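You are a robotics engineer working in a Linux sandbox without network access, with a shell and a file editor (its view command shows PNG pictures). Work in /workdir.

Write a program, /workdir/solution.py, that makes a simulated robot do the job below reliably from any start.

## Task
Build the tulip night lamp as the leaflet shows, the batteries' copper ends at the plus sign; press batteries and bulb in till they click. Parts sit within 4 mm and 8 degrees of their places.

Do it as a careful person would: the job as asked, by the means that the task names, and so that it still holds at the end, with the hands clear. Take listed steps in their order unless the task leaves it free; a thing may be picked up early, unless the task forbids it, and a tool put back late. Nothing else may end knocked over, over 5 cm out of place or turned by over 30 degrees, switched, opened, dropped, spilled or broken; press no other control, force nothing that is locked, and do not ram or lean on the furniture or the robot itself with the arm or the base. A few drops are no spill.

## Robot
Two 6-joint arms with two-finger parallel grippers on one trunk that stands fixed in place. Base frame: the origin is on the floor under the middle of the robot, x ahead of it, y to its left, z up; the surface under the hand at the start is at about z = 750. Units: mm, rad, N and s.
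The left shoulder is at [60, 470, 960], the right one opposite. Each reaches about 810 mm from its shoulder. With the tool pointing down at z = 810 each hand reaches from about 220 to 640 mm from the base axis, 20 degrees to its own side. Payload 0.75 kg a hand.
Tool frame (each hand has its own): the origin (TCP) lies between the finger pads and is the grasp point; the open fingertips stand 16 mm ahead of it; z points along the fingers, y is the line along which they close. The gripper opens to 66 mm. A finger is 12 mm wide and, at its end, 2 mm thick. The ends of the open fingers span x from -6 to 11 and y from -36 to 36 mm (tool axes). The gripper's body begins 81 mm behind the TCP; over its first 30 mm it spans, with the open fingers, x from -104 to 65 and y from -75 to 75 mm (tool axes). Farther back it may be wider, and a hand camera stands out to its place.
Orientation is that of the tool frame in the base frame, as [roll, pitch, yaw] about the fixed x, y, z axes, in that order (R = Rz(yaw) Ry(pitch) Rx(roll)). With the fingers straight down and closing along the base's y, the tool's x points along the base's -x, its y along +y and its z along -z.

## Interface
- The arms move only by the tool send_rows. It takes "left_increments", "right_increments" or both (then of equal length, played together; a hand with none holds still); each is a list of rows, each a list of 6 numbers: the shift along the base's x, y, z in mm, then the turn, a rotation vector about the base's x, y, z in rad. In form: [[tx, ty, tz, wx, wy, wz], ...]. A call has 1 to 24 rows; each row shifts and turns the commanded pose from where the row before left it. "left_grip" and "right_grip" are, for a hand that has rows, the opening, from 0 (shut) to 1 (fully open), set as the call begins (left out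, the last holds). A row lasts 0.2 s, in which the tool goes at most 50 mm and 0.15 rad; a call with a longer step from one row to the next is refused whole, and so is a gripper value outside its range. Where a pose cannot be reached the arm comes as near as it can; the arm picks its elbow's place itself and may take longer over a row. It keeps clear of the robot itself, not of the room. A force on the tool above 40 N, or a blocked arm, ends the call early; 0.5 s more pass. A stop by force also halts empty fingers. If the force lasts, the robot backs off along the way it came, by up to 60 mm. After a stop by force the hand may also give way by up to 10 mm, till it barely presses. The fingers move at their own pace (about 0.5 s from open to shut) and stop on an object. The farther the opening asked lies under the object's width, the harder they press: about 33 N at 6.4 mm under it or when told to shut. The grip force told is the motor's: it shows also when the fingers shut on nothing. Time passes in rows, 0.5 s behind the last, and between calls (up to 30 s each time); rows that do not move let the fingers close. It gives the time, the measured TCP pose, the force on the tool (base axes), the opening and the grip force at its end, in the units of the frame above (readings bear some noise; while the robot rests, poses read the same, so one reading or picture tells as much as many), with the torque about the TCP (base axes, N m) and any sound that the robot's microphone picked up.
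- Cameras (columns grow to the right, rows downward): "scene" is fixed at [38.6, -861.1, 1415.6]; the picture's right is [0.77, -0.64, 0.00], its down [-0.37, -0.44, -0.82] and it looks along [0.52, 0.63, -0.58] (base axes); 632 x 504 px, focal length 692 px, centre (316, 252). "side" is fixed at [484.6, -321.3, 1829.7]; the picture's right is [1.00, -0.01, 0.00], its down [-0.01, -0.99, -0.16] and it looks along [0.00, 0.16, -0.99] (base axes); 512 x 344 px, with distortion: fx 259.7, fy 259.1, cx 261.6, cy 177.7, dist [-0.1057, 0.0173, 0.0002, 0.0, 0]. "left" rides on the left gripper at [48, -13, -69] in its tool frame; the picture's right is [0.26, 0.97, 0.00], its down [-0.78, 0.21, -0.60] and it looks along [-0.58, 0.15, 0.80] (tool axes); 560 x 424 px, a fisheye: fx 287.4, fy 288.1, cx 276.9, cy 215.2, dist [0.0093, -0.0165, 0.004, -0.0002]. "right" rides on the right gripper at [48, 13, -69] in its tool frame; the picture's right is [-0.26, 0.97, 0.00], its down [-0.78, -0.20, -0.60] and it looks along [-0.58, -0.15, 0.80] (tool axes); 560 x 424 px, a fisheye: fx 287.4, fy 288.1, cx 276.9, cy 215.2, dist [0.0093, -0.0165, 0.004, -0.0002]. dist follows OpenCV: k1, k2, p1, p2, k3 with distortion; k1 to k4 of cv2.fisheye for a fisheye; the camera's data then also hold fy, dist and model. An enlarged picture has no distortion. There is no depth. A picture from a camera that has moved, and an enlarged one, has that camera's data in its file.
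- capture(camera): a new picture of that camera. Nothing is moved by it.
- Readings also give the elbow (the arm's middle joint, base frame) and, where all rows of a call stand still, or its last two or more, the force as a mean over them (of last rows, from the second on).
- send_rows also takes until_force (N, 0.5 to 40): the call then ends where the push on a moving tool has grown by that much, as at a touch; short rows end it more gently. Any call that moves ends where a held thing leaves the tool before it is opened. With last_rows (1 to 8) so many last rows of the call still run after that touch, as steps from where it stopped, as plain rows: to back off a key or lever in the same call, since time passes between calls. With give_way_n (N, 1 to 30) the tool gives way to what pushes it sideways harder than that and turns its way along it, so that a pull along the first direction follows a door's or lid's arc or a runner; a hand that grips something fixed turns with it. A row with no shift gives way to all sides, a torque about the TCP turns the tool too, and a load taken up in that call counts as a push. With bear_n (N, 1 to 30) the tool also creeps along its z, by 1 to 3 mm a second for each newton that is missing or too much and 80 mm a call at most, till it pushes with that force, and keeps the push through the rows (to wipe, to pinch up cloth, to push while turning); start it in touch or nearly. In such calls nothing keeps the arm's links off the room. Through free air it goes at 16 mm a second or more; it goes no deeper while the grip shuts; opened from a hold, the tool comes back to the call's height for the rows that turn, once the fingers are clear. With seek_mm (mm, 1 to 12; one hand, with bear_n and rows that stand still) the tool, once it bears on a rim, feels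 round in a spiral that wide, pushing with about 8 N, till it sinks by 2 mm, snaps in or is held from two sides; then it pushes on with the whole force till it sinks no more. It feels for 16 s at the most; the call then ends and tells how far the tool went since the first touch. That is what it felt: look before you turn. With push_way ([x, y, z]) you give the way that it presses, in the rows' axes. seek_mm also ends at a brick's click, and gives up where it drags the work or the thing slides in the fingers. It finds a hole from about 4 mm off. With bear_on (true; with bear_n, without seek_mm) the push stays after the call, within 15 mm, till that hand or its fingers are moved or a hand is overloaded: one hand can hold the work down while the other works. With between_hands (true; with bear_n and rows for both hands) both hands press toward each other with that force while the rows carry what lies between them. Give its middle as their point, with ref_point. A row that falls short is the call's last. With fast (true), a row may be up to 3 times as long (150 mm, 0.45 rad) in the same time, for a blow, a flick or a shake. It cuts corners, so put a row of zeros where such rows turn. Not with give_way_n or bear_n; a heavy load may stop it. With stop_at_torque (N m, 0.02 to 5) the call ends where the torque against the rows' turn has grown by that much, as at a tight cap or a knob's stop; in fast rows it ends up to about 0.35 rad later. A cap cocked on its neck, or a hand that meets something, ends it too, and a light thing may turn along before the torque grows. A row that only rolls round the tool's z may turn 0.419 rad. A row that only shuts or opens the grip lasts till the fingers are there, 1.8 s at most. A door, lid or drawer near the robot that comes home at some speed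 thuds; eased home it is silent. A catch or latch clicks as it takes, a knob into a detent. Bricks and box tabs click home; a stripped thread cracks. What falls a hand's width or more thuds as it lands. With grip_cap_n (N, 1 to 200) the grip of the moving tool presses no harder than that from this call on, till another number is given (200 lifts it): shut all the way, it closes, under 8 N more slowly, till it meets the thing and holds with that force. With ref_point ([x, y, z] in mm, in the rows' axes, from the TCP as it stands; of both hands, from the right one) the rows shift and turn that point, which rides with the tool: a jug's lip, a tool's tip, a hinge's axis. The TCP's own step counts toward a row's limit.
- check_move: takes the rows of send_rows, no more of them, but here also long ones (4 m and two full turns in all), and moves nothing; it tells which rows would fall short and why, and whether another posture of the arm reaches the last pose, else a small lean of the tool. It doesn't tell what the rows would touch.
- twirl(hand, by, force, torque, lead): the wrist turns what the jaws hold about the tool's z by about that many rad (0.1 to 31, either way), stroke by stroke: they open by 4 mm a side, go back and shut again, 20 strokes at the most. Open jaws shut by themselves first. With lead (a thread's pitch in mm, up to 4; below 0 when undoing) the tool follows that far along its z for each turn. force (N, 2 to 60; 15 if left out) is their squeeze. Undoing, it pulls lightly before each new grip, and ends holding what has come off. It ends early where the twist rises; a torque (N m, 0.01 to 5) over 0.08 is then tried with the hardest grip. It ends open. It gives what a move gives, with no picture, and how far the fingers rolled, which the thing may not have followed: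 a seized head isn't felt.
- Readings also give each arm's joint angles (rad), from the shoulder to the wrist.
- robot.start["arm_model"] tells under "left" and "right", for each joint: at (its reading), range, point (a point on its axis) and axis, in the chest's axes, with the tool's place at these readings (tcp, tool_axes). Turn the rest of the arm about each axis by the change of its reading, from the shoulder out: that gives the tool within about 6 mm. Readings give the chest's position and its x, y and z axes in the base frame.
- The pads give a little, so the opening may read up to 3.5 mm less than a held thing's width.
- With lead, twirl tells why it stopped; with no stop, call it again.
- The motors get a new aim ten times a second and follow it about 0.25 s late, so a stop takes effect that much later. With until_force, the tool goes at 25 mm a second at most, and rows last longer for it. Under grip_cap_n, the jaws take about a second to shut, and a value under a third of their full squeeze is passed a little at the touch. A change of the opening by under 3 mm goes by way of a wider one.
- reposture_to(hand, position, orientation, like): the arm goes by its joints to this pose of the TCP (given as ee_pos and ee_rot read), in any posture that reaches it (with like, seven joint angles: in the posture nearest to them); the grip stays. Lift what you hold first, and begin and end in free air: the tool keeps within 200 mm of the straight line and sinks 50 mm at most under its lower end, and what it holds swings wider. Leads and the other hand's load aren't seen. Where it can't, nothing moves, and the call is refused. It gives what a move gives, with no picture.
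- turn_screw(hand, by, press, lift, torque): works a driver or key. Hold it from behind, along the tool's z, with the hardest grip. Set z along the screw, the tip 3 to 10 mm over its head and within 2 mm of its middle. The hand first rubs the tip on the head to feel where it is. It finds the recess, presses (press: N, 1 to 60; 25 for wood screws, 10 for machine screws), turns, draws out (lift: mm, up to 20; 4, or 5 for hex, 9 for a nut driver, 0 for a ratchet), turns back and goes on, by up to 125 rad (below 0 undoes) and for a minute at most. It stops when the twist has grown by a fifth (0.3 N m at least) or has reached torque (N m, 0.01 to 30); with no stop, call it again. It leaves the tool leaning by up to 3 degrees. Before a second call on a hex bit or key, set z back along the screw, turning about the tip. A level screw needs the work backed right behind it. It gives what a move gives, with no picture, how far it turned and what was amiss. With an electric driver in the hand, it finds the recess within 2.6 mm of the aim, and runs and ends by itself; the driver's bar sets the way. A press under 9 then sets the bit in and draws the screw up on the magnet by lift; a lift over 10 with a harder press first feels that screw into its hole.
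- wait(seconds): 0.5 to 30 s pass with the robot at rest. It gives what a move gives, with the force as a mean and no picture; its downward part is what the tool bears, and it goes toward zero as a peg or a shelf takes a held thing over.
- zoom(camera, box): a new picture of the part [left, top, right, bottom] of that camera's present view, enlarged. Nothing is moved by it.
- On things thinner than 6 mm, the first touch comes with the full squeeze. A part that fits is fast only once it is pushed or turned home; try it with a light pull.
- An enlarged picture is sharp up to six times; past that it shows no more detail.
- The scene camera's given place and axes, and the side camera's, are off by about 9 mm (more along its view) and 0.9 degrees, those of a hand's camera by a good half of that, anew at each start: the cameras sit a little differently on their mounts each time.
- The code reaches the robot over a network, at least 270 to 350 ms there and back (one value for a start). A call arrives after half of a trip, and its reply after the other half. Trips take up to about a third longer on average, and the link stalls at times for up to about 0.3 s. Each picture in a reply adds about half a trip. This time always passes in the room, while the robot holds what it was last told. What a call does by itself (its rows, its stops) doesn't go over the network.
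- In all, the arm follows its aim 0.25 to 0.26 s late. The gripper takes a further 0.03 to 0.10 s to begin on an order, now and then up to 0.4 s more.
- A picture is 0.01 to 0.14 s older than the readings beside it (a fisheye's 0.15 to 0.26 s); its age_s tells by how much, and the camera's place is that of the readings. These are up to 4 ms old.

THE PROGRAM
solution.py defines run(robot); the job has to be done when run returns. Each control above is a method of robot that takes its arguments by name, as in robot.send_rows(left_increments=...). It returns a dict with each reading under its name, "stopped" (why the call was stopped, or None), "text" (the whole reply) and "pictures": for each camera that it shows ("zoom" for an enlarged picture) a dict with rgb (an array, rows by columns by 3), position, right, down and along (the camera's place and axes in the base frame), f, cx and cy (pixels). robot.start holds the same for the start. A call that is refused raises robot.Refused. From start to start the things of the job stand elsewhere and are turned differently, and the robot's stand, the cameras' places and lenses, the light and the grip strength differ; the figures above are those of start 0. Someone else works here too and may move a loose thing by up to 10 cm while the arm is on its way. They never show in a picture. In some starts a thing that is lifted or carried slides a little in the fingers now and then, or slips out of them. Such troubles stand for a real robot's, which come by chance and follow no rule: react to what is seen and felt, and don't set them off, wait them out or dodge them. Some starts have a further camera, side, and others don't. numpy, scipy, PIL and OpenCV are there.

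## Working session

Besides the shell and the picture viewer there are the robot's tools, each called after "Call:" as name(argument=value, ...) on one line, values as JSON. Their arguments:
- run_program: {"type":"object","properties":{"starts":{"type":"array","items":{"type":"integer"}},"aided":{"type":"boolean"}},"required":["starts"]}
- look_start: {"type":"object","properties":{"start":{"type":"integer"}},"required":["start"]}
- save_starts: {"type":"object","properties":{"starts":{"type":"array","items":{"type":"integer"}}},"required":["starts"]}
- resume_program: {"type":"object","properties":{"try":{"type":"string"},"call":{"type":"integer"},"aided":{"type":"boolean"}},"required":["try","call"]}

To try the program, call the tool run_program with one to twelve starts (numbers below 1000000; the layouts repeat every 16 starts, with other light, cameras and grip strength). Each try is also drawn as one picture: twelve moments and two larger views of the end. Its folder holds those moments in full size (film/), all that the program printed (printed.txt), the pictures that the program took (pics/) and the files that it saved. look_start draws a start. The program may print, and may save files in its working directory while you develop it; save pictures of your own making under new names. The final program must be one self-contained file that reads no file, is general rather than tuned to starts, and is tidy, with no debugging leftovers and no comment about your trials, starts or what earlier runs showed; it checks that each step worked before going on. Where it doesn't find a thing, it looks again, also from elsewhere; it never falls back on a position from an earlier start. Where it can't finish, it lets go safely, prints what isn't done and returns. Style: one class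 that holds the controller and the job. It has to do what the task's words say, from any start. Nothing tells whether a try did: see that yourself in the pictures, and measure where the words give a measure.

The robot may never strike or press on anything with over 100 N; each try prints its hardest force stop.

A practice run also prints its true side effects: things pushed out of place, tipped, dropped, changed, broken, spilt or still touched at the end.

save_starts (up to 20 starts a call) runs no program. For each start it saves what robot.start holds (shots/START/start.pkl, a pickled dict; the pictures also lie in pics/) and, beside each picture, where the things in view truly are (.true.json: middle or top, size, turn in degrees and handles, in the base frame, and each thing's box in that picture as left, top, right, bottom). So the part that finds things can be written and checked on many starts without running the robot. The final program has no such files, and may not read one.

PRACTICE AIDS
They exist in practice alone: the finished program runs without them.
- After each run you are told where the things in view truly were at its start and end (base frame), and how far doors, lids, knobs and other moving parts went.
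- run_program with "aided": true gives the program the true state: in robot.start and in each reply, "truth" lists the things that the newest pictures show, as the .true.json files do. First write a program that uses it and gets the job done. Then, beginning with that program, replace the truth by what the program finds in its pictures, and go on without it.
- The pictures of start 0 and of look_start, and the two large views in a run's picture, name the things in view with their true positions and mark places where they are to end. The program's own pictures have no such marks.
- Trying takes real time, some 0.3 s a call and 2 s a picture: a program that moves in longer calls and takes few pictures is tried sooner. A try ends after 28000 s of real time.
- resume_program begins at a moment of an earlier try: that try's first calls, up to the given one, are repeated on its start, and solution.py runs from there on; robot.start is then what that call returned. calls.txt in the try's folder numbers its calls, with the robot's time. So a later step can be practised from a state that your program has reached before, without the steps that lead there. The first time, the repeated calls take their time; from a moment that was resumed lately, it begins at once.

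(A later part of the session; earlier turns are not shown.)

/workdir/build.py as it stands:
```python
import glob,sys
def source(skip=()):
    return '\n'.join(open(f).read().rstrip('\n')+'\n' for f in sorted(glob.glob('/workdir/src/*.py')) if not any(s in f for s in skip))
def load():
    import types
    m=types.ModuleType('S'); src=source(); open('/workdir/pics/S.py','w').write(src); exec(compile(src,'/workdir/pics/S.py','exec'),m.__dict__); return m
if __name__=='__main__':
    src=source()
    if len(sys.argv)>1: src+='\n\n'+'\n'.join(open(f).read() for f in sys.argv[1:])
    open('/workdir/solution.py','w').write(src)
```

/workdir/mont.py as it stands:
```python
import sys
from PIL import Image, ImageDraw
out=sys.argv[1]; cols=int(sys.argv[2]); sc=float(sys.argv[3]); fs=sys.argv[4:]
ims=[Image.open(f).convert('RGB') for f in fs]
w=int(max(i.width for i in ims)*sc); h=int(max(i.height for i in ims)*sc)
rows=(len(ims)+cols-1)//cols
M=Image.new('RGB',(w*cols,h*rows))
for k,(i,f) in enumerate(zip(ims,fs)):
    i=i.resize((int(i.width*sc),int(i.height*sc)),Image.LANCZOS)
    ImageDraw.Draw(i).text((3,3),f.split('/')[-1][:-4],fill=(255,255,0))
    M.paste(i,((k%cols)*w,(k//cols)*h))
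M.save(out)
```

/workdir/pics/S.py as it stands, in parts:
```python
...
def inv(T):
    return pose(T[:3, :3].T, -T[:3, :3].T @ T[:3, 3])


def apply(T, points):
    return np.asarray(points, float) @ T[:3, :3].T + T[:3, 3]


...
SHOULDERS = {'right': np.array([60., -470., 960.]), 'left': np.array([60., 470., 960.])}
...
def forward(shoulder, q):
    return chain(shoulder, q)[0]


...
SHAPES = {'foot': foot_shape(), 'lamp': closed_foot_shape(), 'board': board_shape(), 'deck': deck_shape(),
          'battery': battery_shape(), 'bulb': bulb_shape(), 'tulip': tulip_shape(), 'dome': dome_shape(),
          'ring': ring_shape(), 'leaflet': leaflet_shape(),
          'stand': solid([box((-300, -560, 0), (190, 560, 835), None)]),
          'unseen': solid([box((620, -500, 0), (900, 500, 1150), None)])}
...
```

```bash
cd /workdir && cat > /tmp/a.py <<'E'
from dev import *
import sys
for run,lo in (('021_start17',390),('021_start22',389),('021_start16',439),('021_start21',386),('021_start19',320),('021_start20',0),('021_start25',0),('021_start26',330)):
    print(run); k=0
    for r in pickle.load(open(f'runs/{run}/views.pkl','rb')):
        if r['n']<lo or not r['held']: continue
        t=[t for t in r['truth'] if t['name']=='clear dome']
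        if not t or r['hand']!='right': continue
        d=[T for k_,T in r['things'] if k_=='dome'][0]
        if np.linalg.norm(d[:3,3]-(forward(SHOULDERS['right']+r['error'][12:],r['q']+r['error'][:6])@r['held'][0][1])[:3,3])>1: continue
        tool=forward(SHOULDERS[r['hand']]+r['error'][12:],r['q']+r['error'][:6])
        H=r['held'][0][1]
        print(r['n'],'gap %.1f'%r['gap'],'true in tool',apply(inv(tool),t[0]['centre']),'model',apply(H,SHAPES['dome'].middle),'toolz',tool[:3,2],{k:v for k,v in t[0].items() if k not in('name','centre','box')})
        k+=1
        if k>7: break
E
cp /tmp/a.py ./_a.py; python3 _a.py | cut -c1-260
```

```text
021_start17
403 gap 15.2 true in tool [45.88  6.78 65.88] model [40.96 -0.95 68.41] toolz [ 0.43  0.36 -0.83] {'size': [111.0, 111.0, 168.0], 'yaw': -6.0, 'tilt': 5, 'foot_top_z': [797.0, 978.0]}
413 gap 15.2 true in tool [49.96  6.15 59.61] model [40.96 -0.95 68.41] toolz [ 0.43  0.43 -0.79] {'size': [111.0, 111.0, 168.0], 'yaw': 0.0, 'tilt': 8, 'foot_top_z': [838.0, 1025.0]}
417 gap 15.6 true in tool [55.51  7.75 54.8 ] model [52.41  0.24 57.23] toolz [ 0.56  0.51 -0.65] {'size': [111.0, 111.0, 168.0], 'yaw': -3.0, 'tilt': 3, 'foot_top_z': [835.0, 1010.0]}
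421 gap 15.1 true in tool [59.55  6.96 47.91] model [56.66  2.41 52.34] toolz [ 0.61  0.52 -0.6 ] {'size': [111.0, 111.0, 168.0], 'yaw': -5.0, 'tilt': 5, 'foot_top_z': [826.0, 1006.0]}
455 gap 14.9 true in tool [64.51  6.99 43.84] model [51.46 -0.28 59.93] toolz [ 0.68  0.23 -0.69] {'size': [111.0, 111.0, 168.0], 'yaw': -146.0, 'tilt': 14, 'foot_top_z': [804.0, 996.0]}
466 gap 14.9 true in tool [63.81  6.86 45.75] model [65.19  0.69 42.76] toolz [ 0.82  0.34 -0.47] {'size': [111.0, 111.0, 168.0], 'yaw': -143.0, 'tilt': 4, 'foot_top_z': [798.0, 976.0]}
480 gap 15.0 true in tool [64.69  7.51 43.93] model [64.17  0.66 44.42] toolz [ 0.81  0.33 -0.49] {'size': [111.0, 111.0, 168.0], 'yaw': -144.0, 'tilt': 3, 'foot_top_z': [785.0, 957.0]}
483 gap 14.9 true in tool [64.72  7.77 44.7 ] model [64.88  0.96 43.06] toolz [ 0.81  0.34 -0.47] {'size': [111.0, 111.0, 168.0], 'yaw': -143.0, 'tilt': 3, 'foot_top_z': [809.0, 983.0]}
021_start22
403 gap 15.0 true in tool [37.65 -1.51 71.03] model [42.66 -0.14 67.42] toolz [ 0.5   0.23 -0.84] {'size': [111.0, 111.0, 168.0], 'yaw': -84.0, 'tilt': 3, 'foot_top_z': [801.0, 975.0]}
413 gap 14.9 true in tool [37.15 -0.78 70.88] model [42.66 -0.14 67.42] toolz [ 0.48  0.23 -0.85] {'size': [111.0, 111.0, 168.0], 'yaw': -85.0, 'tilt': 1, 'foot_top_z': [794.0, 965.0]}
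423 gap 15.0 true in tool [51.46 -0.58 59.01] model [42.66 -0.14 67.42] toolz [ 0.47  0.29 -0.83] {'size': [111.0, 111.0, 168.0], 'yaw': -84.0, 'tilt': 14, 'foot_top_z': [801.0, 999.0]}
437 gap 14.8 true in tool [60.5  -0.16 41.17] model [57.37 -0.16 55.15] toolz [ 0.64  0.35 -0.68] {'size': [111.0, 111.0, 168.0], 'yaw': -88.0, 'tilt': 14, 'foot_top_z': [800.0, 999.0]}
492 gap 15.0 true in tool [16.27 -1.69 78.43] model [30.36 -0.22 73.47] toolz [ 0.29  0.2  -0.94] {'size': [111.0, 111.0, 168.0], 'yaw': 2.0, 'tilt': 5, 'foot_top_z': [788.0, 968.0]}
497 gap 15.0 true in tool [15.24 -1.32 78.31] model [23.46 -0.64 75.7 ] toolz [ 0.22  0.17 -0.96] {'size': [111.0, 111.0, 168.0], 'yaw': 3.0, 'tilt': 1, 'foot_top_z': [804.0, 974.0]}
513 gap 15.0 true in tool [16.44 -2.42 77.14] model [23.32 -0.65 75.68] toolz [ 0.22  0.17 -0.96] {'size': [111.0, 111.0, 168.0], 'yaw': 3.0, 'tilt': 0, 'foot_top_z': [785.0, 953.0]}
021_start16
454 gap 15.2 true in tool [38.52 -1.43 71.57] model [40.93 -0.11 68.77] toolz [ 0.5   0.21 -0.84] {'size': [111.0, 111.0, 168.0], 'yaw': -59.0, 'tilt': 1, 'foot_top_z': [805.0, 976.0]}
457 gap 15.2 true in tool [38.62 -1.67 70.91] model [40.85 -0.02 69.06] toolz [ 0.48  0.23 -0.85] {'size': [111.0, 111.0, 168.0], 'yaw': -58.0, 'tilt': 0, 'foot_top_z': [804.0, 972.0]}
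464 gap 15.2 true in tool [39.38 -2.02 69.97] model [40.85  0.02 69.03] toolz [ 0.49  0.24 -0.84] {'size': [111.0, 111.0, 168.0], 'yaw': -58.0, 'tilt': 0, 'foot_top_z': [785.0, 952.0]}
021_start21
401 gap 15.2 true in tool [27.18  4.85 76.65] model [29.98 -0.2  73.86] toolz [ 0.31  0.25 -0.92] {'size': [111.0, 111.0, 168.0], 'yaw': 22.0, 'tilt': 4, 'foot_top_z': [806.0, 983.0]}
021_start19
333 gap 15.3 true in tool [31.52  0.55 73.78] model [30.88  0.42 72.98] toolz [ 0.27  0.31 -0.91] {'size': [111.0, 111.0, 168.0], 'yaw': 23.0, 'tilt': 2, 'foot_top_z': [819.0, 992.0]}
336 gap 15.3 true in tool [32.    0.06 73.82] model [30.15  0.27 73.54] toolz [ 0.25  0.28 -0.93] {'size': [111.0, 111.0, 168.0], 'yaw': 23.0, 'tilt': 0, 'foot_top_z': [804.0, 972.0]}
343 gap 15.3 true in tool [33.92  0.75 72.44] model [30.14  0.25 73.56] toolz [ 0.27  0.3  -0.92] {'size': [111.0, 111.0, 168.0], 'yaw': 23.0, 'tilt': 0, 'foot_top_z': [785.0, 953.0]}
021_start20
419 gap 15.1 true in tool [40.35  7.12 76.76] model [28.99 -0.44 74.26] toolz [ 0.23  0.28 -0.93] {'size': [111.0, 111.0, 168.0], 'yaw': 57.0, 'tilt': 1, 'foot_top_z': [797.0, 967.0]}
422 gap 15.1 true in tool [41.05  6.44 76.79] model [31.23  0.02 79.4 ] toolz [ 0.24  0.28 -0.93] {'size': [111.0, 111.0, 168.0], 'yaw': 58.0, 'tilt': 0, 'foot_top_z': [805.0, 974.0]}
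429 gap 15.1 true in tool [41.93  6.91 75.35] model [31.23  0.05 79.34] toolz [ 0.26  0.29 -0.92] {'size': [111.0, 111.0, 168.0], 'yaw': 57.0, 'tilt': 0, 'foot_top_z': [785.0, 952.0]}
021_start25
344 gap 15.3 true in tool [24.93  0.45 76.82] model [28.52 -0.36 74.22] toolz [ 0.23  0.29 -0.93] {'size': [111.0, 111.0, 168.0], 'yaw': -64.0, 'tilt': 0, 'foot_top_z': [807.0, 975.0]}
346 gap 15.3 true in tool [25.58  0.24 76.47] model [28.82 -0.77 74.26] toolz [ 0.24  0.28 -0.93] {'size': [111.0, 111.0, 168.0], 'yaw': -64.0, 'tilt': 1, 'foot_top_z': [801.0, 970.0]}
355 gap 15.3 true in tool [26.51  0.18 76.51] model [28.84 -0.76 74.25] toolz [ 0.24  0.3  -0.92] {'size': [111.0, 111.0, 168.0], 'yaw': -63.0, 'tilt': 0, 'foot_top_z': [785.0, 953.0]}
021_start26
344 gap 15.1 true in tool [41.74 -5.05 68.81] model [40.23  0.26 68.85] toolz [ 0.49  0.19 -0.85] {'size': [111.0, 111.0, 168.0], 'yaw': 129.0, 'tilt': 1, 'foot_top_z': [813.0, 982.0]}
346 gap 15.1 true in tool [41.39 -4.12 68.79] model [40.44  0.5  68.7 ] toolz [ 0.49  0.19 -0.85] {'size': [111.0, 111.0, 168.0], 'yaw': 129.0, 'tilt': 1, 'foot_top_z': [802.0, 972.0]}
353 gap 15.1 true in tool [43.31 -3.69 67.25] model [40.44  0.48 68.69] toolz [ 0.51  0.19 -0.84] {'size': [111.0, 111.0, 168.0], 'yaw': 128.0, 'tilt': 1, 'foot_top_z': [785.0, 954.0]}
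```

```bash
cd /workdir && awk '/^\[39[2-9]|^\[40[0-9]|^\[41[0-9]|^\[44[0-9]|^\[45[0-9]/' runs/021_start17/log.txt | cut -c1-170
```

```text
[392 964s] fit find dome 0.96 moved [ 1.8 -0.2  0.4 -0.1 -0.1  0. ] vs [-1.  -5.9 -0.5]
[392 964s] plan dome [ 394.3 -335.7  757.5] right cost 0.6 final lean 32 gap 36
[393 969s]     mv r [ 30.8  21.3 -38.3  13.2  -6.   -3.7] -> [ 390.1 -337.6  953.8] F [1.5 0.1 2.5] gap 40.1
[394 969s] fit track dome 0.94 moved [-0.3 -0.3  0.3 -0.2  0.2  0. ] vs [-1.  -5.9 -0.2]
[395 971s]     mv r [ 2.7  0.6 -9.8  0.   0.   0. ] -> [ 392.7 -336.1  945. ] F [ 1.3 -0.1  3.4] gap 36.3
[396 973s]     mv r [ 0.1 -1.  -7.6  0.   0.   0. ] -> [ 391.9 -336.   937.2] F [0.1 0.4 3.1] gap 36.3
[397 974s]     mv r [ 0.9 -1.2 -7.6  0.   0.   0. ] -> [ 393.3 -336.2  930.1] F [1.1 0.1 3. ] gap 36.3
[398 976s]     mv r [-0.5 -0.9 -8.   0.   0.   0. ] -> [ 392.6 -337.3  922.3] F [0.6 0.4 2.3] gap 36.3
[399 978s]     mv r [0. 0. 0. 0. 0. 0.] -> [ 392.2 -337.4  921.5] F [-0.8  0.1  4.1] gap 15.2
[400 980s]     mv r [ 2.7  0.5 56.8  0.2 -1.6  0.2] -> [ 393.6 -339.8  962.1] F [ 0.8  0.8 -6.1] gap 15.2
[400 980s] picked True
[401 986s]     mv r [ 99.1 267.7  -7.6  -0.2   0.6  -0.3] -> [ 504.7  -73.2 1049.6] F [ 6.6  5.8 10.9] gap 15.1
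[402 988s]     mv r [ 99.1 267.7  -7.6  -0.2   0.6  -0.3] -> [499.5 -72.9 968.4] F [1.6 1.  1.9] gap 15.2
[403 988s] fit track lamp 0.47 moved [-0.9 -0.5 -0.2  0.   0.   0. ] vs [ 2.6 -5.9  0. ]
[404 993s]     mv r [  1.3   2.7 124.1   0.4  -0.    0.2] -> [ 501.5  -70.5 1083.9] F [-8.3 -6.3 -5.3] gap 15.2
[405 999s]     mv r [-214.3 -366.1   -0.7  -10.4   31.3  -41.4] -> [ 290.  -439.  1091.7] F [5.2 1.9 0.6] gap 15.2
[406 1004s]     mv l [ 151.4 -453.7 -184.4  -19.2  -14.    -3. ] -> [435.5 -17.5 894.8] F [-5.8  6.7 -1.2] gap 65.9
[407 1004s] fit find lamp 0.96 moved [-2.6 -0.2 -0.5  0.2  0.2  0. ] vs [ 1.  -5.5 -0.3]
[408 1008s]     mv l [ 40.2  15.3  19.9  -3.5  -0.4 -22.4] -> [474.5  -6.  915.4] F [-9.3  7.7 -2. ] gap 65.9
[409 1008s] fit find deck 0.78 moved [ 0.9  0.7 -0.8 -0.  -0.2 -0.4] vs [ 1.1 -5.3 -0.3]
[410 1015s]     mv l [-188.1  439.7  168.8   24.2    8.3   24.8] -> [ 298.9  430.5 1090.3] F [ 4.9 -1.4  3.5] gap 65.9
[411 1021s]     mv r [ 206.6  368.9 -135.9   11.9  -27.5   44.4] -> [ 497.9  -68.4 1026.7] F [6.1 4.3 0.6] gap 15.1
[412 1023s]     mv r [ 206.6  368.9 -135.9   11.9  -27.5   44.4] -> [ 502.   -63.2 1008.7] F [ 3.5 -0.5 31.9] gap 15.2
[413 1023s] fit track lamp 0.35 moved [ 1.5 -0.8  0.3  0.   0.   0. ] vs [ 3.4 -5.7 -1.7]
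[413 1023s] fit slid dome 0.86 moved [-26.6 -22.4   2.4  -8.2  10.   -0.3] vs [ 1.8 -6.6  0.4]
[414 1032s]   ! right stopped in row 10 (right hand): the force on the tool passed its limit at 40 N (the readin None F [-2.  -2.6  4. ]
[414 1032s]     mv r [-13.   -9.2 -41.8   5.2  -5.5  -2.2] -> [491.7 -67.2 999.2] F [-2.  -2.6  4. ] gap 15.2
[415 1038s]     mv r [ -2.6  -5.4 -46.2  -3.4   2.7  -1.1] -> [ 496.5  -77.9 1008.8] F [1.1 1.5 2.1] gap 15.1
[416 1040s]     mv r [ -2.6  -5.4 -46.2  -3.4   2.7  -1.1] -> [ 498.3  -72.7 1000.8] F [ 2.8 -1.3 24. ] gap 15.6
[417 1040s] fit track lamp 0.00 moved [ 0.  0.  0.  0. -0.  0.] vs [ 1.9 -5.9 -1. ]
[417 1040s] fit slid dome 0.79 moved [-13.6  -6.   -0.2  -2.2   5.    0.1] vs [ 1.6 -5.7  0.7]
[418 1045s]     mv r [ -9.7  -0.6 -35.6  -0.9  -1.5   0.5] -> [491.5 -70.5 992.6] F [ 0.1 -3.  31.7] gap 15.1
[419 1048s]   ! right stopped in row 7 (right hand): the force on the tool passed its limit at 40 N (the reading None F [-0.9  0.   4.8]
[419 1048s]     mv r [ -2.7  -2.8 -27.6  -2.6   2.1  -0. ] -> [491.4 -68.  993. ] F [-0.9  0.   4.8] gap 15.1
[440 1102s] fit find dome 0.97 moved [-0.4 -0.5 -0.2 -0.1  0.1  0. ] vs [-0.8 -6.9 -0.1]
[440 1102s] plan dome [ 493.6 -303.7  749.9] right cost 2.0 final lean 42 gap 36
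[441 1110s]     mv r [ 38.3 -23.1 -22.6  10.4 -31.8  90.2] -> [ 484.6 -309.5  954.6] F [1.5 0.  3.1] gap 35.9
[442 1111s]     mv r [ 38.3 -23.1 -22.6  10.4 -31.8  90.2] -> [ 483.3 -306.2  944.3] F [1.5 0.6 2.2] gap 35.9
[443 1111s] fit track dome 0.95 moved [ 0.2 -0.3 -0.  -0.1  0.2 -0. ] vs [-0.3 -7.  -0.1]
[444 1114s]     mv r [ 8.9 -2.4 -0.7  3.  -4.7 -1.7] -> [ 492.1 -305.8  943.8] F [ 1.  -1.2  3. ] gap 35.9
[445 1116s]     mv r [-0.3 -0.4 -8.1  0.   0.   0. ] -> [ 490.4 -305.7  936.5] F [1.4 0.3 3.3] gap 35.9
[446 1118s]     mv r [ 1.9 -2.7  7.2 -0.3  0.1 -0.5] -> [ 492.4 -310.   942.7] F [ 2.1 -0.6  2.8] gap 35.9
[447 1119s]     mv r [-0.5  3.  -4.   0.   0.   0. ] -> [ 491.9 -306.7  939.4] F [ 1.8 -0.2  3.6] gap 35.9
[448 1121s]     mv r [-0.   0.6 -8.6  0.   0.   0. ] -> [ 491.5 -306.   930.2] F [ 0.5 -0.1  2.3] gap 35.9
[449 1122s]     mv r [ 0.3 -0.2 -8.2  0.   0.   0. ] -> [ 492.8 -304.5  922.3] F [ 1.9 -0.1  2.7] gap 35.9
[450 1124s]     mv r [-1.  -1.7 -8.5  0.   0.   0. ] -> [ 491.5 -304.5  913.7] F [0.8 0.2 1.9] gap 35.9
[451 1126s]     mv r [0. 0. 0. 0. 0. 0.] -> [ 491.8 -305.3  912.8] F [ 0.3 -1.4  7.1] gap 14.8
[452 1128s]     mv r [ 2.9  1.1 61.   0.3 -1.8  0.3] -> [ 491.5 -307.4  951.2] F [-1.2  1.1 -4.9] gap 14.8
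[452 1128s] picked True
[453 1134s]     mv r [  0.5 233.1  -8.2  -3.2  -0.9 -27.5] -> [ 507.5  -74.5 1078.8] F [1.3 1.8 1.9] gap 14.8
[454 1138s]     mv r [  0.5 233.1  -8.2  -3.2  -0.9 -27.5] -> [504.3 -73.1 977.1] F [0.9 0.1 5.4] gap 14.9
[455 1138s] fit track lamp 0.00 moved [ 0.  0.  0.  0. -0.  0.] vs [ 1.9 -6.9 -1. ]
[455 1138s] fit slid dome 0.80 moved [-46.3 -15.3   4.4  -5.8  17.5  -1.5] vs [ 1.1 -6.3  0.6]
[456 1147s]     mv r [-11.5  -1.7  -9.7   5.2 -14.5   2.5] -> [488.5 -71.  961.1] F [ 1.5 -0.6  0.3] gap 14.9
[457 1150s]     mv r [ 4.5 -2.3  6.2 -0.3 -1.  -1.3] -> [493.1 -74.  968.1] F [ 1.1 -0.3  1.5] gap 14.9
[458 1152s]     mv r [-0.2  0.6 -0.9 -0.1  0.2  0.3] -> [492.2 -72.9 966.8] F [ 0.7 -0.4  1.4] gap 14.9
[459 1155s]     mv r [ 0.7 -0.5  0.4 -0.1 -0.  -0.2] -> [493.7 -73.4 967.5] F [ 0.6 -1.1 -0.1] gap 14.9
```

```bash
cd /workdir && cat moved.py; cat > _a.py <<'E'
import pickle,glob,numpy as np
np.set_printoptions(precision=0,suppress=True)
for f in sorted(glob.glob('runs/0[12]*/views.pkl')):
    V=pickle.load(open(f,'rb')); seen={}; out=[]
    for r in V:
        for t in r['truth']:
            n=t['name']; c=np.array(t['centre']); L=seen.setdefault(n,[])
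            if not any(np.linalg.norm(c-x)<12 for x in L):
                many={'teal battery':2,'pink chenille tulip':3}.get(n,1)
                if len(L)>=many and not r['held'] and c[2]<800 or (len(L)>=many and n in('wooden lamp foot','tulip board')): out.append((r['n'],n.split()[-1],c))
                L.append(c)
    print(f[5:-10],len(V),' '.join('%d:%s%s'%o for o in out)[:330])
E
python3 _a.py
```

```text
import pickle,sys,numpy as np
V=pickle.load(open(f'runs/{sys.argv[1]}/views.pkl','rb')); seen={}
for v in V:
    for t in v['truth']:
        if len(sys.argv)>2 and not any(k in t['name'] for k in sys.argv[2:]): continue
        L=seen.setdefault(t['name'],[]); c=np.array(t['centre'])
        if not any(np.abs(c-p).max()<1.5 and abs(t['yaw']-y)<4 for p,y in L):
            L.append((c,t['yaw'])); print(v['n'],t['name'],c,t['yaw'],t.get('tilt'))
012_start11 22 
013_start11 229 67:band[ 597. -664.  751.] 71:cleaner[ 761. -348.  759.] 114:foot[ 338. -251.  799.] 121:foot[ 303. -404. 1067.]
014_start11 88 67:band[ 597. -664.  751.] 71:cleaner[ 761. -348.  759.] 115:foot[ 336. -251.  798.] 122:foot[ 299. -404. 1069.]
014_start12 102 70:cleaner[ 761. -348.  759.] 101:battery[ 463. -257.  769.] 141:battery[ 491. -227.  770.]
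014_start2 143 86:cleaner[ 862. -314.  778.] 146:battery[ 468. -176.  769.] 229:battery[ 509. -174.  769.]
015_start11 90 66:band[ 597. -664.  751.] 68:cleaner[ 761. -348.  759.] 95:battery[ 330. -272.  769.] 122:battery[ 333. -229.  769.]
015_start12 85 71:cleaner[ 761. -348.  759.] 114:battery[ 464. -256.  769.] 145:battery[ 492. -226.  769.]
015_start2 153 94:cleaner[ 861. -298.  759.] 101:battery[451. 281. 757.] 101:battery[399. 347. 757.] 175:battery[ 468. -175.  769.] 283:battery[ 510. -173.  769.]
015_start4 103 130:battery[ 285. -121.  769.] 198:battery[ 299. -161.  770.]
015_start5 114 
015_start7 89 68:cleaner[ 761. -248.  759.] 129:battery[ 494. -116.  769.] 169:battery[ 494. -158.  769.]
016_start11 12 
017_start11 46 216:cleaner[ 761. -348.  759.] 288:band[ 597. -664.  751.] 326:cleaner[ 767. -353.  769.]
018_start11 70 312:cleaner[ 761. -348.  759.]
019_start11 59 312:cleaner[ 761. -348.  759.] 343:ring[ 310. -369.  767.]
020_start11 7 312:cleaner[ 761. -348.  759.]
021_start16 141 84:cleaner[ 861. -298.  759.] 113:battery[391. -38. 765.] 146:board[436.  14. 764.] 189:battery[ 572. -178.  769.] 219:battery[ 576. -220.  770.]
021_start17 170 20:cleaner[ 770. -235.  775.] 20:cleaner[ 771. -222.  777.] 68:cleaner[ 761. -198.  759.] 159:battery[492. -42. 769.] 223:battery[491. -84. 769.]
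021_start19 162 137:battery[ 329. -185.  769.] 139:cleaner[ 762. -311.  768.] 172:battery[ 297. -214.  770.] 322:cleaner[ 771. -322.  777.] 324:cleaner[ 770. -335.  775.]
021_start20 133 133:battery[ 285. -120.  769.] 202:battery[ 298. -158.  770.] 437:cleaner[ 762. -264.  778.] 439:ring[ 551. -176.  757.]
021_start21 158 71:cleaner[ 761. -298.  759.] 138:battery[ 503. -222.  769.] 166:battery[ 461. -214.  769.] 391:band[ 597. -614.  751.]
021_start22 142 84:cleaner[ 861. -298.  759.] 168:battery[ 545. -191.  770.] 209:battery[ 336. -138.  757.] 235:battery[ 587. -191.  769.]
021_start24 118 87:cleaner[ 861. -298.  759.] 169:battery[ 529. -191.  769.] 198:battery[ 494. -216.  769.]
021_start25 108 132:battery[ 274. -169.  770.] 167:battery[ 316. -166.  770.] 169:cleaner[ 762. -252.  763.] 194:cleaner[ 764. -244.  754.]
021_start26 177 75:cleaner[ 862. -364.  778.] 145:battery[ 562. -227.  770.] 174:battery[ 604. -233.  769.] 334:band[ 697. -664.  751.] 558:ring[428. -36. 765.]
021_start29 131 16:cleaner[ 768. -203.  769.] 16:cleaner[ 771. -222.  777.]
021_start30 152 68:cleaner[ 811. -148.  759.] 133:battery[463. -59. 769.] 160:battery[505. -57. 770.]
021_start31 127 73:battery[475. 248. 757.] 172:battery[ 365. -155.  769.] 221:battery[377. 131. 765.]
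```

```bash
cd /workdir && for s in 24 29 31; do echo "######## $s"; grep -v ' mv ' runs/021_start$s/log.txt | awk '/Traceback/{exit} 1' | grep -v sighting | tail -n 48 | cut -c1-140; done
```

```text
######## 24
[231 595s] plan bulb [520.  -31.9 753.4] right cost 30.2 via [ 385.5 -199.5  755.2] lean 110 gap 22
[233 604s] fit track bulb 0.81 moved [-0.9  0.3  0.   0.  -0.1  0. ] vs [-2.2  2.5 -1.4]
[237 612s] picked False
[239 616s] fit find bulb 0.81 moved [ 0.2  0.4 -0.9  0.3 -0.9 -0.1] vs [-2.   2.9 -1.9]
[242 629s] fit track bulb 0.63 moved [ 0.7 -0.7  0.6 -0.2  0.8  0.1] vs [-1.3  2.2 -1.7]
[242 629s] plan bulb [520.1 -31.9 753.1] right cost 31.1 via [ 385.5 -199.5  755.2] lean 110 gap 28
[245 642s] fit track bulb 0.80 moved [-1.4 -0.  -0.5  0.  -0.1 -0. ] vs [-2.7  2.2 -2.1]
[253 656s] picked False
[255 659s] fit find bulb 0.84 moved [ 0.6  0.6  0.5  0.2 -0.6 -0.1] vs [-2.1  2.7 -1.4]
[258 669s] fit track bulb 0.46 moved [ 0.5 -0.5  0.3 -0.2  0.9  0. ] vs [-1.6  2.2 -1.5]
[260 669s] fit detect bulb 0.58 moved [-0.1 -6.1 -4.   0.1 -0.7 14.9] vs [-1.3  2.3 -0.7]
[261 669s] fit detect bulb 0.30 moved [  64.1   21.1    1.6    0.9    0.1 -150.8] vs [-5.9  2.7  4.4]
[263 679s] fit find bulb 0.78 moved [ 1.  -0.1 -0.  -0.   0.1 -0.3] vs [-1.   2.5 -1.5]
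[267 692s] fit track bulb 0.80 moved [-1.5 -0.5 -0.1 -0.2  0.4  0.3] vs [-2.5  2.1 -1.8]
[267 692s] plan bulb [518.8 -31.9 753. ] right cost 34.9 via [ 385.5 -199.5  755.2] lean 110 gap 28
[269 700s] fit track bulb 0.78 moved [ 0.1  0.5  0.2  0.  -0.1 -0. ] vs [-2.4  2.6 -1.5]
[273 708s] picked False
[275 713s] fit find bulb 0.83 moved [ 0.4  0.3  0.1  0.1 -0.4  0.2] vs [-2.   2.9 -1.2]
[278 726s] fit track bulb 0.57 moved [ 0.7 -0.6 -0.2 -0.1  0.5 -0. ] vs [-1.2  2.4 -1.7]
[278 726s] plan bulb [520.1 -31.8 753.1] right cost 33.3 via [ 385.5 -199.5  755.2] lean 110 gap 22
[280 735s] fit track bulb 0.83 moved [-0.8  0.1 -0.2 -0.  -0.2 -0. ] vs [-2.   2.4 -1.8]
[285 744s] picked False
[287 748s] fit find bulb 0.83 moved [ 0.3  0.2 -1.  -0.1 -1.   2.9] vs [-2.1  2.7 -2.4]
[290 759s] fit track bulb 0.85 moved [ 0.6 -1.   1.6 -0.5  1.2  0.5] vs [-1.5  1.9 -1.3]
[290 759s] plan bulb [520.2 -32.5 753.5] right cost 31.3 via [ 385.5 -199.5  755.2] lean 110 gap 28
[293 772s] fit track bulb 0.80 moved [-1.2 -0.  -0.5  0.1 -0.2 -0.1] vs [-2.7  1.9 -1.8]
[300 785s] picked False
[302 791s] fit find bulb 0.87 moved [ 0.8  0.7  1.2 -0.1  0.3  0.2] vs [-2.   2.7 -0.7]
[305 802s] fit track bulb 0.49 moved [-0.3 -0.7 -0.8 -0.1  0.3 -0. ] vs [-2.3  1.9 -1.6]
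[307 802s] fit detect bulb 0.54 moved [-0.8 -6.5 -6.2 -0.2 -1.6 17.5] vs [-2.3  3.1 -2.6]
[308 802s] fit detect bulb 0.33 moved [ 11.1  32.1  -5.2  -0.2  -0.1 -43. ] vs [-320.3  162.1   -2.1]
[309 802s] fit detect bulb 0.36 moved [  5.5  23.6   8.7  -0.1   0.3 -43. ] vs [-280.8  126.    11.7]
[311 816s] fit find bulb 0.76 moved [ 0.1 -0.4 -0.9  0.2 -0.5 -0.4] vs [-1.8  2.1 -1.3]
[313 821s] fit track bulb 0.86 moved [ 0.4 -0.4  0.5 -0.2  0.5  0.4] vs [-1.5  1.9 -1.1]
[313 821s] plan bulb [520.3 -32.6 753.8] right cost 31.0 via [ 385.5 -199.5  755.2] lean 110 gap 22
[316 836s] fit track bulb 0.79 moved [-1.   0.1 -0.6  0.  -0.2 -0.1] vs [-2.5  1.9 -1.5]
[323 848s] picked True
[326 856s] fit held bulb 0.75 moved [-0.2 -0.2  0.3 -3.7 -2.1 -0.1] vs [ 0.2  0.9 -1.7]
[333 868s] sunk -1.59
[334 868s] fit held bulb 0.65 moved [-0.3  0.2  0.8 -1.6 -0.9 -0.1] vs [ 0.2  0.4 -2.3]
[334 868s] seated True 1.41 1.71 False
[336 877s] placed True
[338 882s] fit find bulb 0.82 moved [ 0.   1.3 -2.4  2.9  1.3 -0.5] vs [-0.6  1.7 -2.5]
[340 889s] fit track bulb 0.83 moved [ 0.1 -0.2  3.4 -2.9  0.8  0.6] vs [-0.6  1.3  0. ]
[340 889s] plan bulb [ 384.5 -198.   755.3] right cost 0.8 final lean 55 gap 28
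[342 895s] fit track bulb 0.85 moved [ 0.4  0.4  3.4  1.1 -1.6 -0.1] vs [0.1 1.1 3.5]
[350 928s]   ! right stopped in row 14 (right hand): the force on the tool passed its limit at 40 N (the readin None F [0.2 2.7 4.3]
[351 930s] picked False
######## 29
[93 247s] fit detect bulb 0.32 moved [ 36.   31.7  -4.7  -0.4  -0.8 -93. ] vs [-214.5 -625.4   -5.4]
[94 247s] fit detect bulb 0.19 moved [ 23.4 -23.4   6.9  -0.    0.   60.2] vs [ -12.2 -451.     5.9]
[95 247s] fit detect bulb 0.17 moved [  71.8    3.6    5.4   -0.2    0.1 -164. ] vs [ -64.2 -492.3    4.5]
[98 260s] fit detect bulb 0.17 moved [ 20.3 -34.7   5.7   0.4  -0.3  58.1] vs [ -12.2 -453.9    4.9]
[99 260s] fit detect bulb 0.13 moved [  53.8   23.6    6.1   -0.    -0.  -119.9] vs [ -24.3 -474.3    5.2]
[100 260s] fit detect bulb 0.14 moved [ 54.5 -36.6   5.7   2.   -1.1 119.8] vs [ 256.5 -728.     5.5]
[103 273s] fit detect bulb 0.48 moved [  63.5   24.3   -5.1   -2.4   -1.9 -140.4] vs [ 9.4  2.8 -5.2]
[104 273s] fit detect bulb 0.16 moved [ 38.9  34.5   5.1  -0.2  -0.6 -93.1] vs [-211.7 -470.2    4.3]
[105 273s] fit detect bulb 0.14 moved [  65.9   -3.6    2.2   -0.6    0.1 -179.4] vs [ -73.5 -493.6    1.4]
[108 287s] fit detect bulb 0.47 moved [  62.    23.5   -6.2   -3.2   -2.4 -140.8] vs [10.3  4.  -6. ]
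[109 287s] fit detect bulb 0.22 moved [  1.7 -18.1  -0.6   0.   -0.1  14.8] vs [ -40.9 -490.3   -1.6]
[110 287s] fit detect bulb 0.17 moved [-7.7 -8.8  4.3 -0.   0.1  0.1] vs [ -57.  -491.7    3.3]
[114 304s] fit detect bulb 0.61 moved [  54.3   32.2   -0.     2.1    0.9 -122.9] vs [ 5.1 -3.2 -1.7]
[115 304s] fit detect bulb 0.21 moved [ 19.3 -26.7  -2.7  -0.2   0.3  60.1] vs [ 8.7  3.9 -3.9]
[116 304s] fit detect bulb 0.06 moved [  0.2   2.4   6.5  -0.    0.1 -14.5] vs [-117.4   92.8    5.5]
[119 318s] fit detect bulb 0.57 moved [  51.5   31.5    3.4    1.6    0.8 -122.2] vs [ 5.1 -2.6  1.8]
[120 318s] fit detect bulb 0.21 moved [ 21.7 -28.1  -2.   -0.2   0.3  60.1] vs [11.1  1.4 -3.1]
[121 318s] fit detect bulb 0.13 moved [ 28.3  23.5   5.2   0.1   0.  -75.2] vs [129.7 261.6   4.2]
[124 332s] fit detect bulb 0.28 moved [ 37.2 -23.7   5.8   0.4  -0.8  93.2] vs [-208.4 -147.2    5.1]
[125 332s] fit detect bulb 0.24 moved [ 38.3 -33.4   7.6   0.3  -0.7  93. ] vs [-209.7 -294.4    6.9]
[126 332s] fit detect bulb 0.20 moved [ 35.1  39.1  10.5  -0.7  -0.6 -89.7] vs [-209.1 -154.3    9.9]
[129 345s] fit detect bulb 0.40 moved [  56.4   28.     1.     1.8   -0.3 -128. ] vs [ 8.1  0.  -0.5]
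[130 345s] fit detect bulb 0.13 moved [ 28.7  22.8   0.4  -0.2  -0.2 -74.8] vs [132.8 265.8  -0.4]
[131 345s] fit detect bulb 0.11 moved [  63.2    4.7   -4.1    0.7    0.  -165.6] vs [ -65.4 -373.7   -5.3]
[135 362s] fit detect bulb 0.26 moved [ -6.5   8.6  -6.3   0.    1.3 -13.8] vs [-213.9 -872.4   -7.8]
[136 362s] fit detect bulb 0.32 moved [  69.8    0.8   -4.5   -0.5    0.1 -179.5] vs [  28.  -937.6   -5.3]
[137 362s] fit detect bulb 0.27 moved [-0.5  0.1 -6.6  0.1 -0.6 -0.6] vs [  30.1 -938.3   -7.4]
[140 375s] fit detect bulb 0.31 moved [  70.3   -2.    -3.7   -0.3    0.1 -179.6] vs [  28.5 -940.    -4.6]
[141 375s] fit detect bulb 0.36 moved [ 65.2 -29.8  -2.3   0.6   0.1 132.3] vs [  88.2 -950.9   -3. ]
[142 375s] fit detect bulb 0.43 moved [ 61.3 -24.3  -9.2   1.5  -0.3 132.5] vs [  91.7 -955.5   -9.7]
[145 387s] fit detect bulb 0.21 moved [ 37.4 -38.7   7.    0.1  -0.4  92.4] vs [-212.9 -631.     6.1]
[146 387s] fit detect bulb 0.15 moved [  49.3   38.7   -4.2   -0.    -0.  -105. ] vs [ -10.9 -447.8   -5.2]
[147 387s] fit detect bulb 0.21 moved [ 12.4 -12.2  -2.2  -0.1   0.1  15.9] vs [ -35.3 -485.7   -3.2]
[150 399s] fit detect bulb 0.15 moved [  59.9   23.2   -3.8    0.2    0.  -120.6] vs [ -25.9 -480.4   -4.8]
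[151 399s] fit detect bulb 0.15 moved [  7.1 -23.9   6.1   0.   -0.1  29.7] vs [ -27.7 -477.     5.1]
[154 408s] fit detect bulb 0.51 moved [  63.4   23.9   -5.2   -2.1   -1.6 -139.9] vs [ 9.3  2.7 -5.4]
[155 408s] fit detect bulb 0.19 moved [ 28.1 -34.9   7.2  -0.1  -0.   75.6] vs [-215.6 -492.5    6.3]
[156 408s] fit detect bulb 0.11 moved [ 37.4 -35.3   5.2   0.2  -0.5  92.4] vs [-210.3 -362.2    4.4]
[159 421s] fit detect bulb 0.43 moved [  64.4   21.4   -1.5    1.3    0.7 -146.9] vs [ 8.6  1.3 -2.9]
[160 421s] fit detect bulb 0.28 moved [  50.8   39.7    0.5    0.5    0.1 -121.1] vs [ -15.2 -444.9   -0.6]
[161 421s] fit detect bulb 0.15 moved [ 30.4  23.4  -0.1   0.2   0.1 -75.8] vs [  -8.4 -436.2   -1.2]
[165 438s] fit detect bulb 0.27 moved [ 37.  -26.    6.5   0.6  -0.5  89.1] vs [-209.5  -24.6    5.8]
[166 438s] fit detect bulb 0.27 moved [ 25.6 -29.9  -3.4   0.3  -0.5  76. ] vs [-215.8 -146.6   -4.1]
[167 438s] fit detect bulb 0.22 moved [ 38.7 -36.3   9.7   0.5  -0.9  93. ] vs [-209.3 -117.4    9. ]
[170 450s] fit detect bulb 0.21 moved [ 19.2  23.    4.7  -0.3  -0.5 -44.2] vs [131.  269.1   3.9]
[173 457s] fit detect bulb 0.47 moved [  58.    24.7   -6.9   -1.6   -0.2 -133.2] vs [ 8.2 -1.9 -7.4]
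[174 457s] fit detect bulb 0.26 moved [ 38.  -34.7   6.2   0.2  -0.5  92.5] vs [-207.3 -152.4    5.4]
[175 457s] fit detect bulb 0.27 moved [ 39.6 -38.9   9.5   0.1  -0.4  92.2] vs [-208.1 -351.5    8.6]
######## 31
[208 584s] fit held battery 0.62 moved [-0.9 -0.2  0.7 -0.  -0.4 -0. ] vs [ 3.3 -0.1  0.6]
[208 584s] seated True 0.59 1.24 False
[210 594s] placed True
[212 597s] fit find battery 0.71 moved [-0.4  1.5 -0.3  0.   0.  -0.2] vs [3.9 0.3 0.2]
[215 609s] fit track battery 0.90 moved [-0.1 -0.7 -0.2  0.  -0.1 -0.1] vs [ 3.7 -0.3  0.1]
[215 609s] plan battery [379.   75.7 765.1] right cost 8.5 final lean 60 gap 20
[219 628s] fit track battery 0.51 moved [-0.4  2.4 -0.1  0.8 -0.1 -0.1] vs [ 3.4 -1.  -0. ]
[219 628s] picked False
[221 634s] fit find battery 0.00 moved [-17.    9.   15.3  -0.    0.   -0. ] vs [-14.2 -46.3  15.3]
[223 634s] fit detect battery 0.65 moved [ 1.6  0.7  1.6 -0.   1.   0.5] vs [19.4  5.5 -3.4]
[225 642s] fit find battery 0.00 moved [-15.6   9.2  16.6  -0.    0.   -0. ] vs [-12.8 -46.1  16.7]
[227 642s] fit detect battery 0.59 moved [-15.9  -5.3   4.7  -0.3  -0.1 177.8] vs [ 3.3 -0.5 -0.3]
[230 653s] fit detect battery 0.81 moved [-14.3   5.   -5.7  -5.8   0.5 176.1] vs [  7.4   7.6 -10.6]
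[232 662s] fit find battery 0.66 moved [-3.8 -7.9 10.2  0.   3.9  2.2] vs [ 3.6 -0.3 -0.5]
[236 679s] fit track battery 0.59 moved [-0.   0.4  0.   0.   0.3  0.3] vs [ 3.6  0.1 -0.4]
[236 679s] plan battery [379.9 131.1 764.6] left cost 12.0 via [379.3  75.  765. ] lean -75 gap 26
[240 698s] fit track battery 0.68 moved [ 0.6 -0.5  1.8  0.   0.1 -0.1] vs [ 4.2 -0.5  1.4]
[249 716s] picked True
[252 724s] fit held battery 0.84 moved [ 1.  -0.1 -0.5 -0.  -0.3  0.6] vs [ 3.8 -0.1  0.7]
[258 735s] sunk 0.47
[260 737s] fit held battery 0.72 moved [-0.2 -0.2  0.3 -0.   1.3 -0.1] vs [ 3.4 -0.4  1. ]
[260 737s] seated True 1.73 0.31 False
[262 745s] placed True
[264 748s] fit find battery 0.79 moved [ 0.3  0.3 -0.9 -0.   0.3  0.5] vs [ 3.8 -0.1  0.1]
[266 754s] fit track battery 0.88 moved [-0.1 -0.6  0.3  0.   0.  -0.2] vs [ 3.6 -0.6  0.4]
[266 754s] plan battery [380.9  74.4 765.5] right cost 6.9 final lean 60 gap 20
[270 773s] fit track battery 0.50 moved [-0.2  0.4 -0.4 -0.  -0.1  0.1] vs [ 3.4 -0.2  0.1]
[270 773s] picked False
[272 780s] fit find battery 0.59 moved [-1.7 -1.2 -1.4  0.   0.3  0.2] vs [ 3.   0.2 -1. ]
[274 780s] fit detect battery 0.58 moved [ -19.2   -1.8    2.8   -1.     0.  -178.8] vs [ 2.5 -0.2 -2.2]
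[276 791s] fit find battery 0.60 moved [-1.7 -0.6 -1.3  0.   0.6  0.6] vs [ 2.9  0.8 -0.9]
[278 791s] fit detect battery 0.60 moved [ -21.1   -2.5    4.8   -1.4    0.  -178.8] vs [ 3.1  1.1 -0.2]
[281 801s] fit detect battery 0.79 moved [-15.1   4.5  -6.6  -4.8   0.3 177. ] vs [  6.6   6.8 -11.6]
[283 811s] fit find battery 0.68 moved [-3.2 -6.6 11.4 -0.   3.2  3.7] vs [ 3.4  0.2 -0.2]
[286 822s] fit track battery 0.33 moved [-0.3  0.   0.5 -0.3  0.3 -0. ] vs [3.1 0.2 0.3]
[288 822s] fit detect battery 0.49 moved [-1.6  1.6 -5.1  0.   0.7  0.6] vs [ 16.2   9.5 -10.1]
[291 833s] fit detect battery 0.66 moved [ -18.1   -1.9    2.3   -0.4    0.  -178.9] vs [ 3.6  1.1 -2.7]
[294 839s] fit detect battery 0.70 moved [ 1.1  3.5 -6.5  0.  -0.4  1.4] vs [ 21.4   7.1 -11.5]
[296 848s] fit find battery 0.00 moved [ 9.   0.7 -6.1  0.  -0.   0. ] vs [ 30.4   7.7 -17.6]
[298 848s] fit detect battery 0.68 moved [ -23.8   -1.2    4.4   -0.9    0.  -179.2] vs [ 2.9 -0.2 -0.6]
[300 856s] fit find battery 0.68 moved [ 0.   0.4  0.7 -0.  -0.1 -0.1] vs [3.  0.1 0.1]
[303 869s] fit track battery 0.39 moved [ 0.3  0.4  0.3 -0.  -0.1  0. ] vs [3.2 0.5 0.4]
[305 869s] fit detect battery 0.66 moved [ -20.3   -3.2    0.    -1.5   -0.  -178.6] vs [ 1.4  2.7 -5. ]
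[308 880s] fit detect battery 0.69 moved [ 0.7  3.9 -6.4  0.  -0.2  1.1] vs [ 21.    6.7 -11.4]
[311 894s] fit find battery 0.50 moved [ 9.4 -6.9 -2.   0.  -0.3 -0. ] vs [ 30.3  -0.2 -13.4]
[315 907s] fit track battery 0.00 moved [-0.1  0.   0.1  0.  -0.2 -0. ] vs [ 30.2  -0.2 -13.3]
[317 907s] fit detect battery 0.69 moved [ -17.8    1.3   -0.2   -0.4   -0.  -178.8] vs [ 3.9  2.  -5.2]
[318 919s] end cpu 285.873246265
```

```bash
cd /workdir && python3 moved.py 021_start16 board foot; python3 mont.py pics/m.png 5 0.8 runs/021_start29/f103*bulb* runs/021_start29/f114*bulb* runs/021_start29/f119*bulb* runs/021_start29/f129*bulb* runs/021_start29/f154*bulb* runs/021_start31/f219*batt* runs/021_start31/f227*batt* runs/021_start31/f230*batt* runs/021_start31/f272*batt* runs/021_start31/f286*batt* runs/021_start31/f294*batt* runs/021_start31/f303*batt* runs/021_start17/f071*batt* runs/021_start17/f075*batt* runs/021_start17/f164*batt* runs/021_start24/f258*bulb* runs/021_start24/f260*bulb* runs/021_start24/f278*bulb* runs/021_start24/f340*bulb* runs/021_start24/f342*bulb*
```

```text
3 wooden lamp foot [ 574. -199.  771.] -176.0 0
3 dome board [ 476. -487.  754.] -91.0 0
11 tulip board [434.  30. 764.] -85.0 0
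146 tulip board [436.  14. 764.] -84.0 0
418 tulip board [438.  27. 764.] -84.0 0
```

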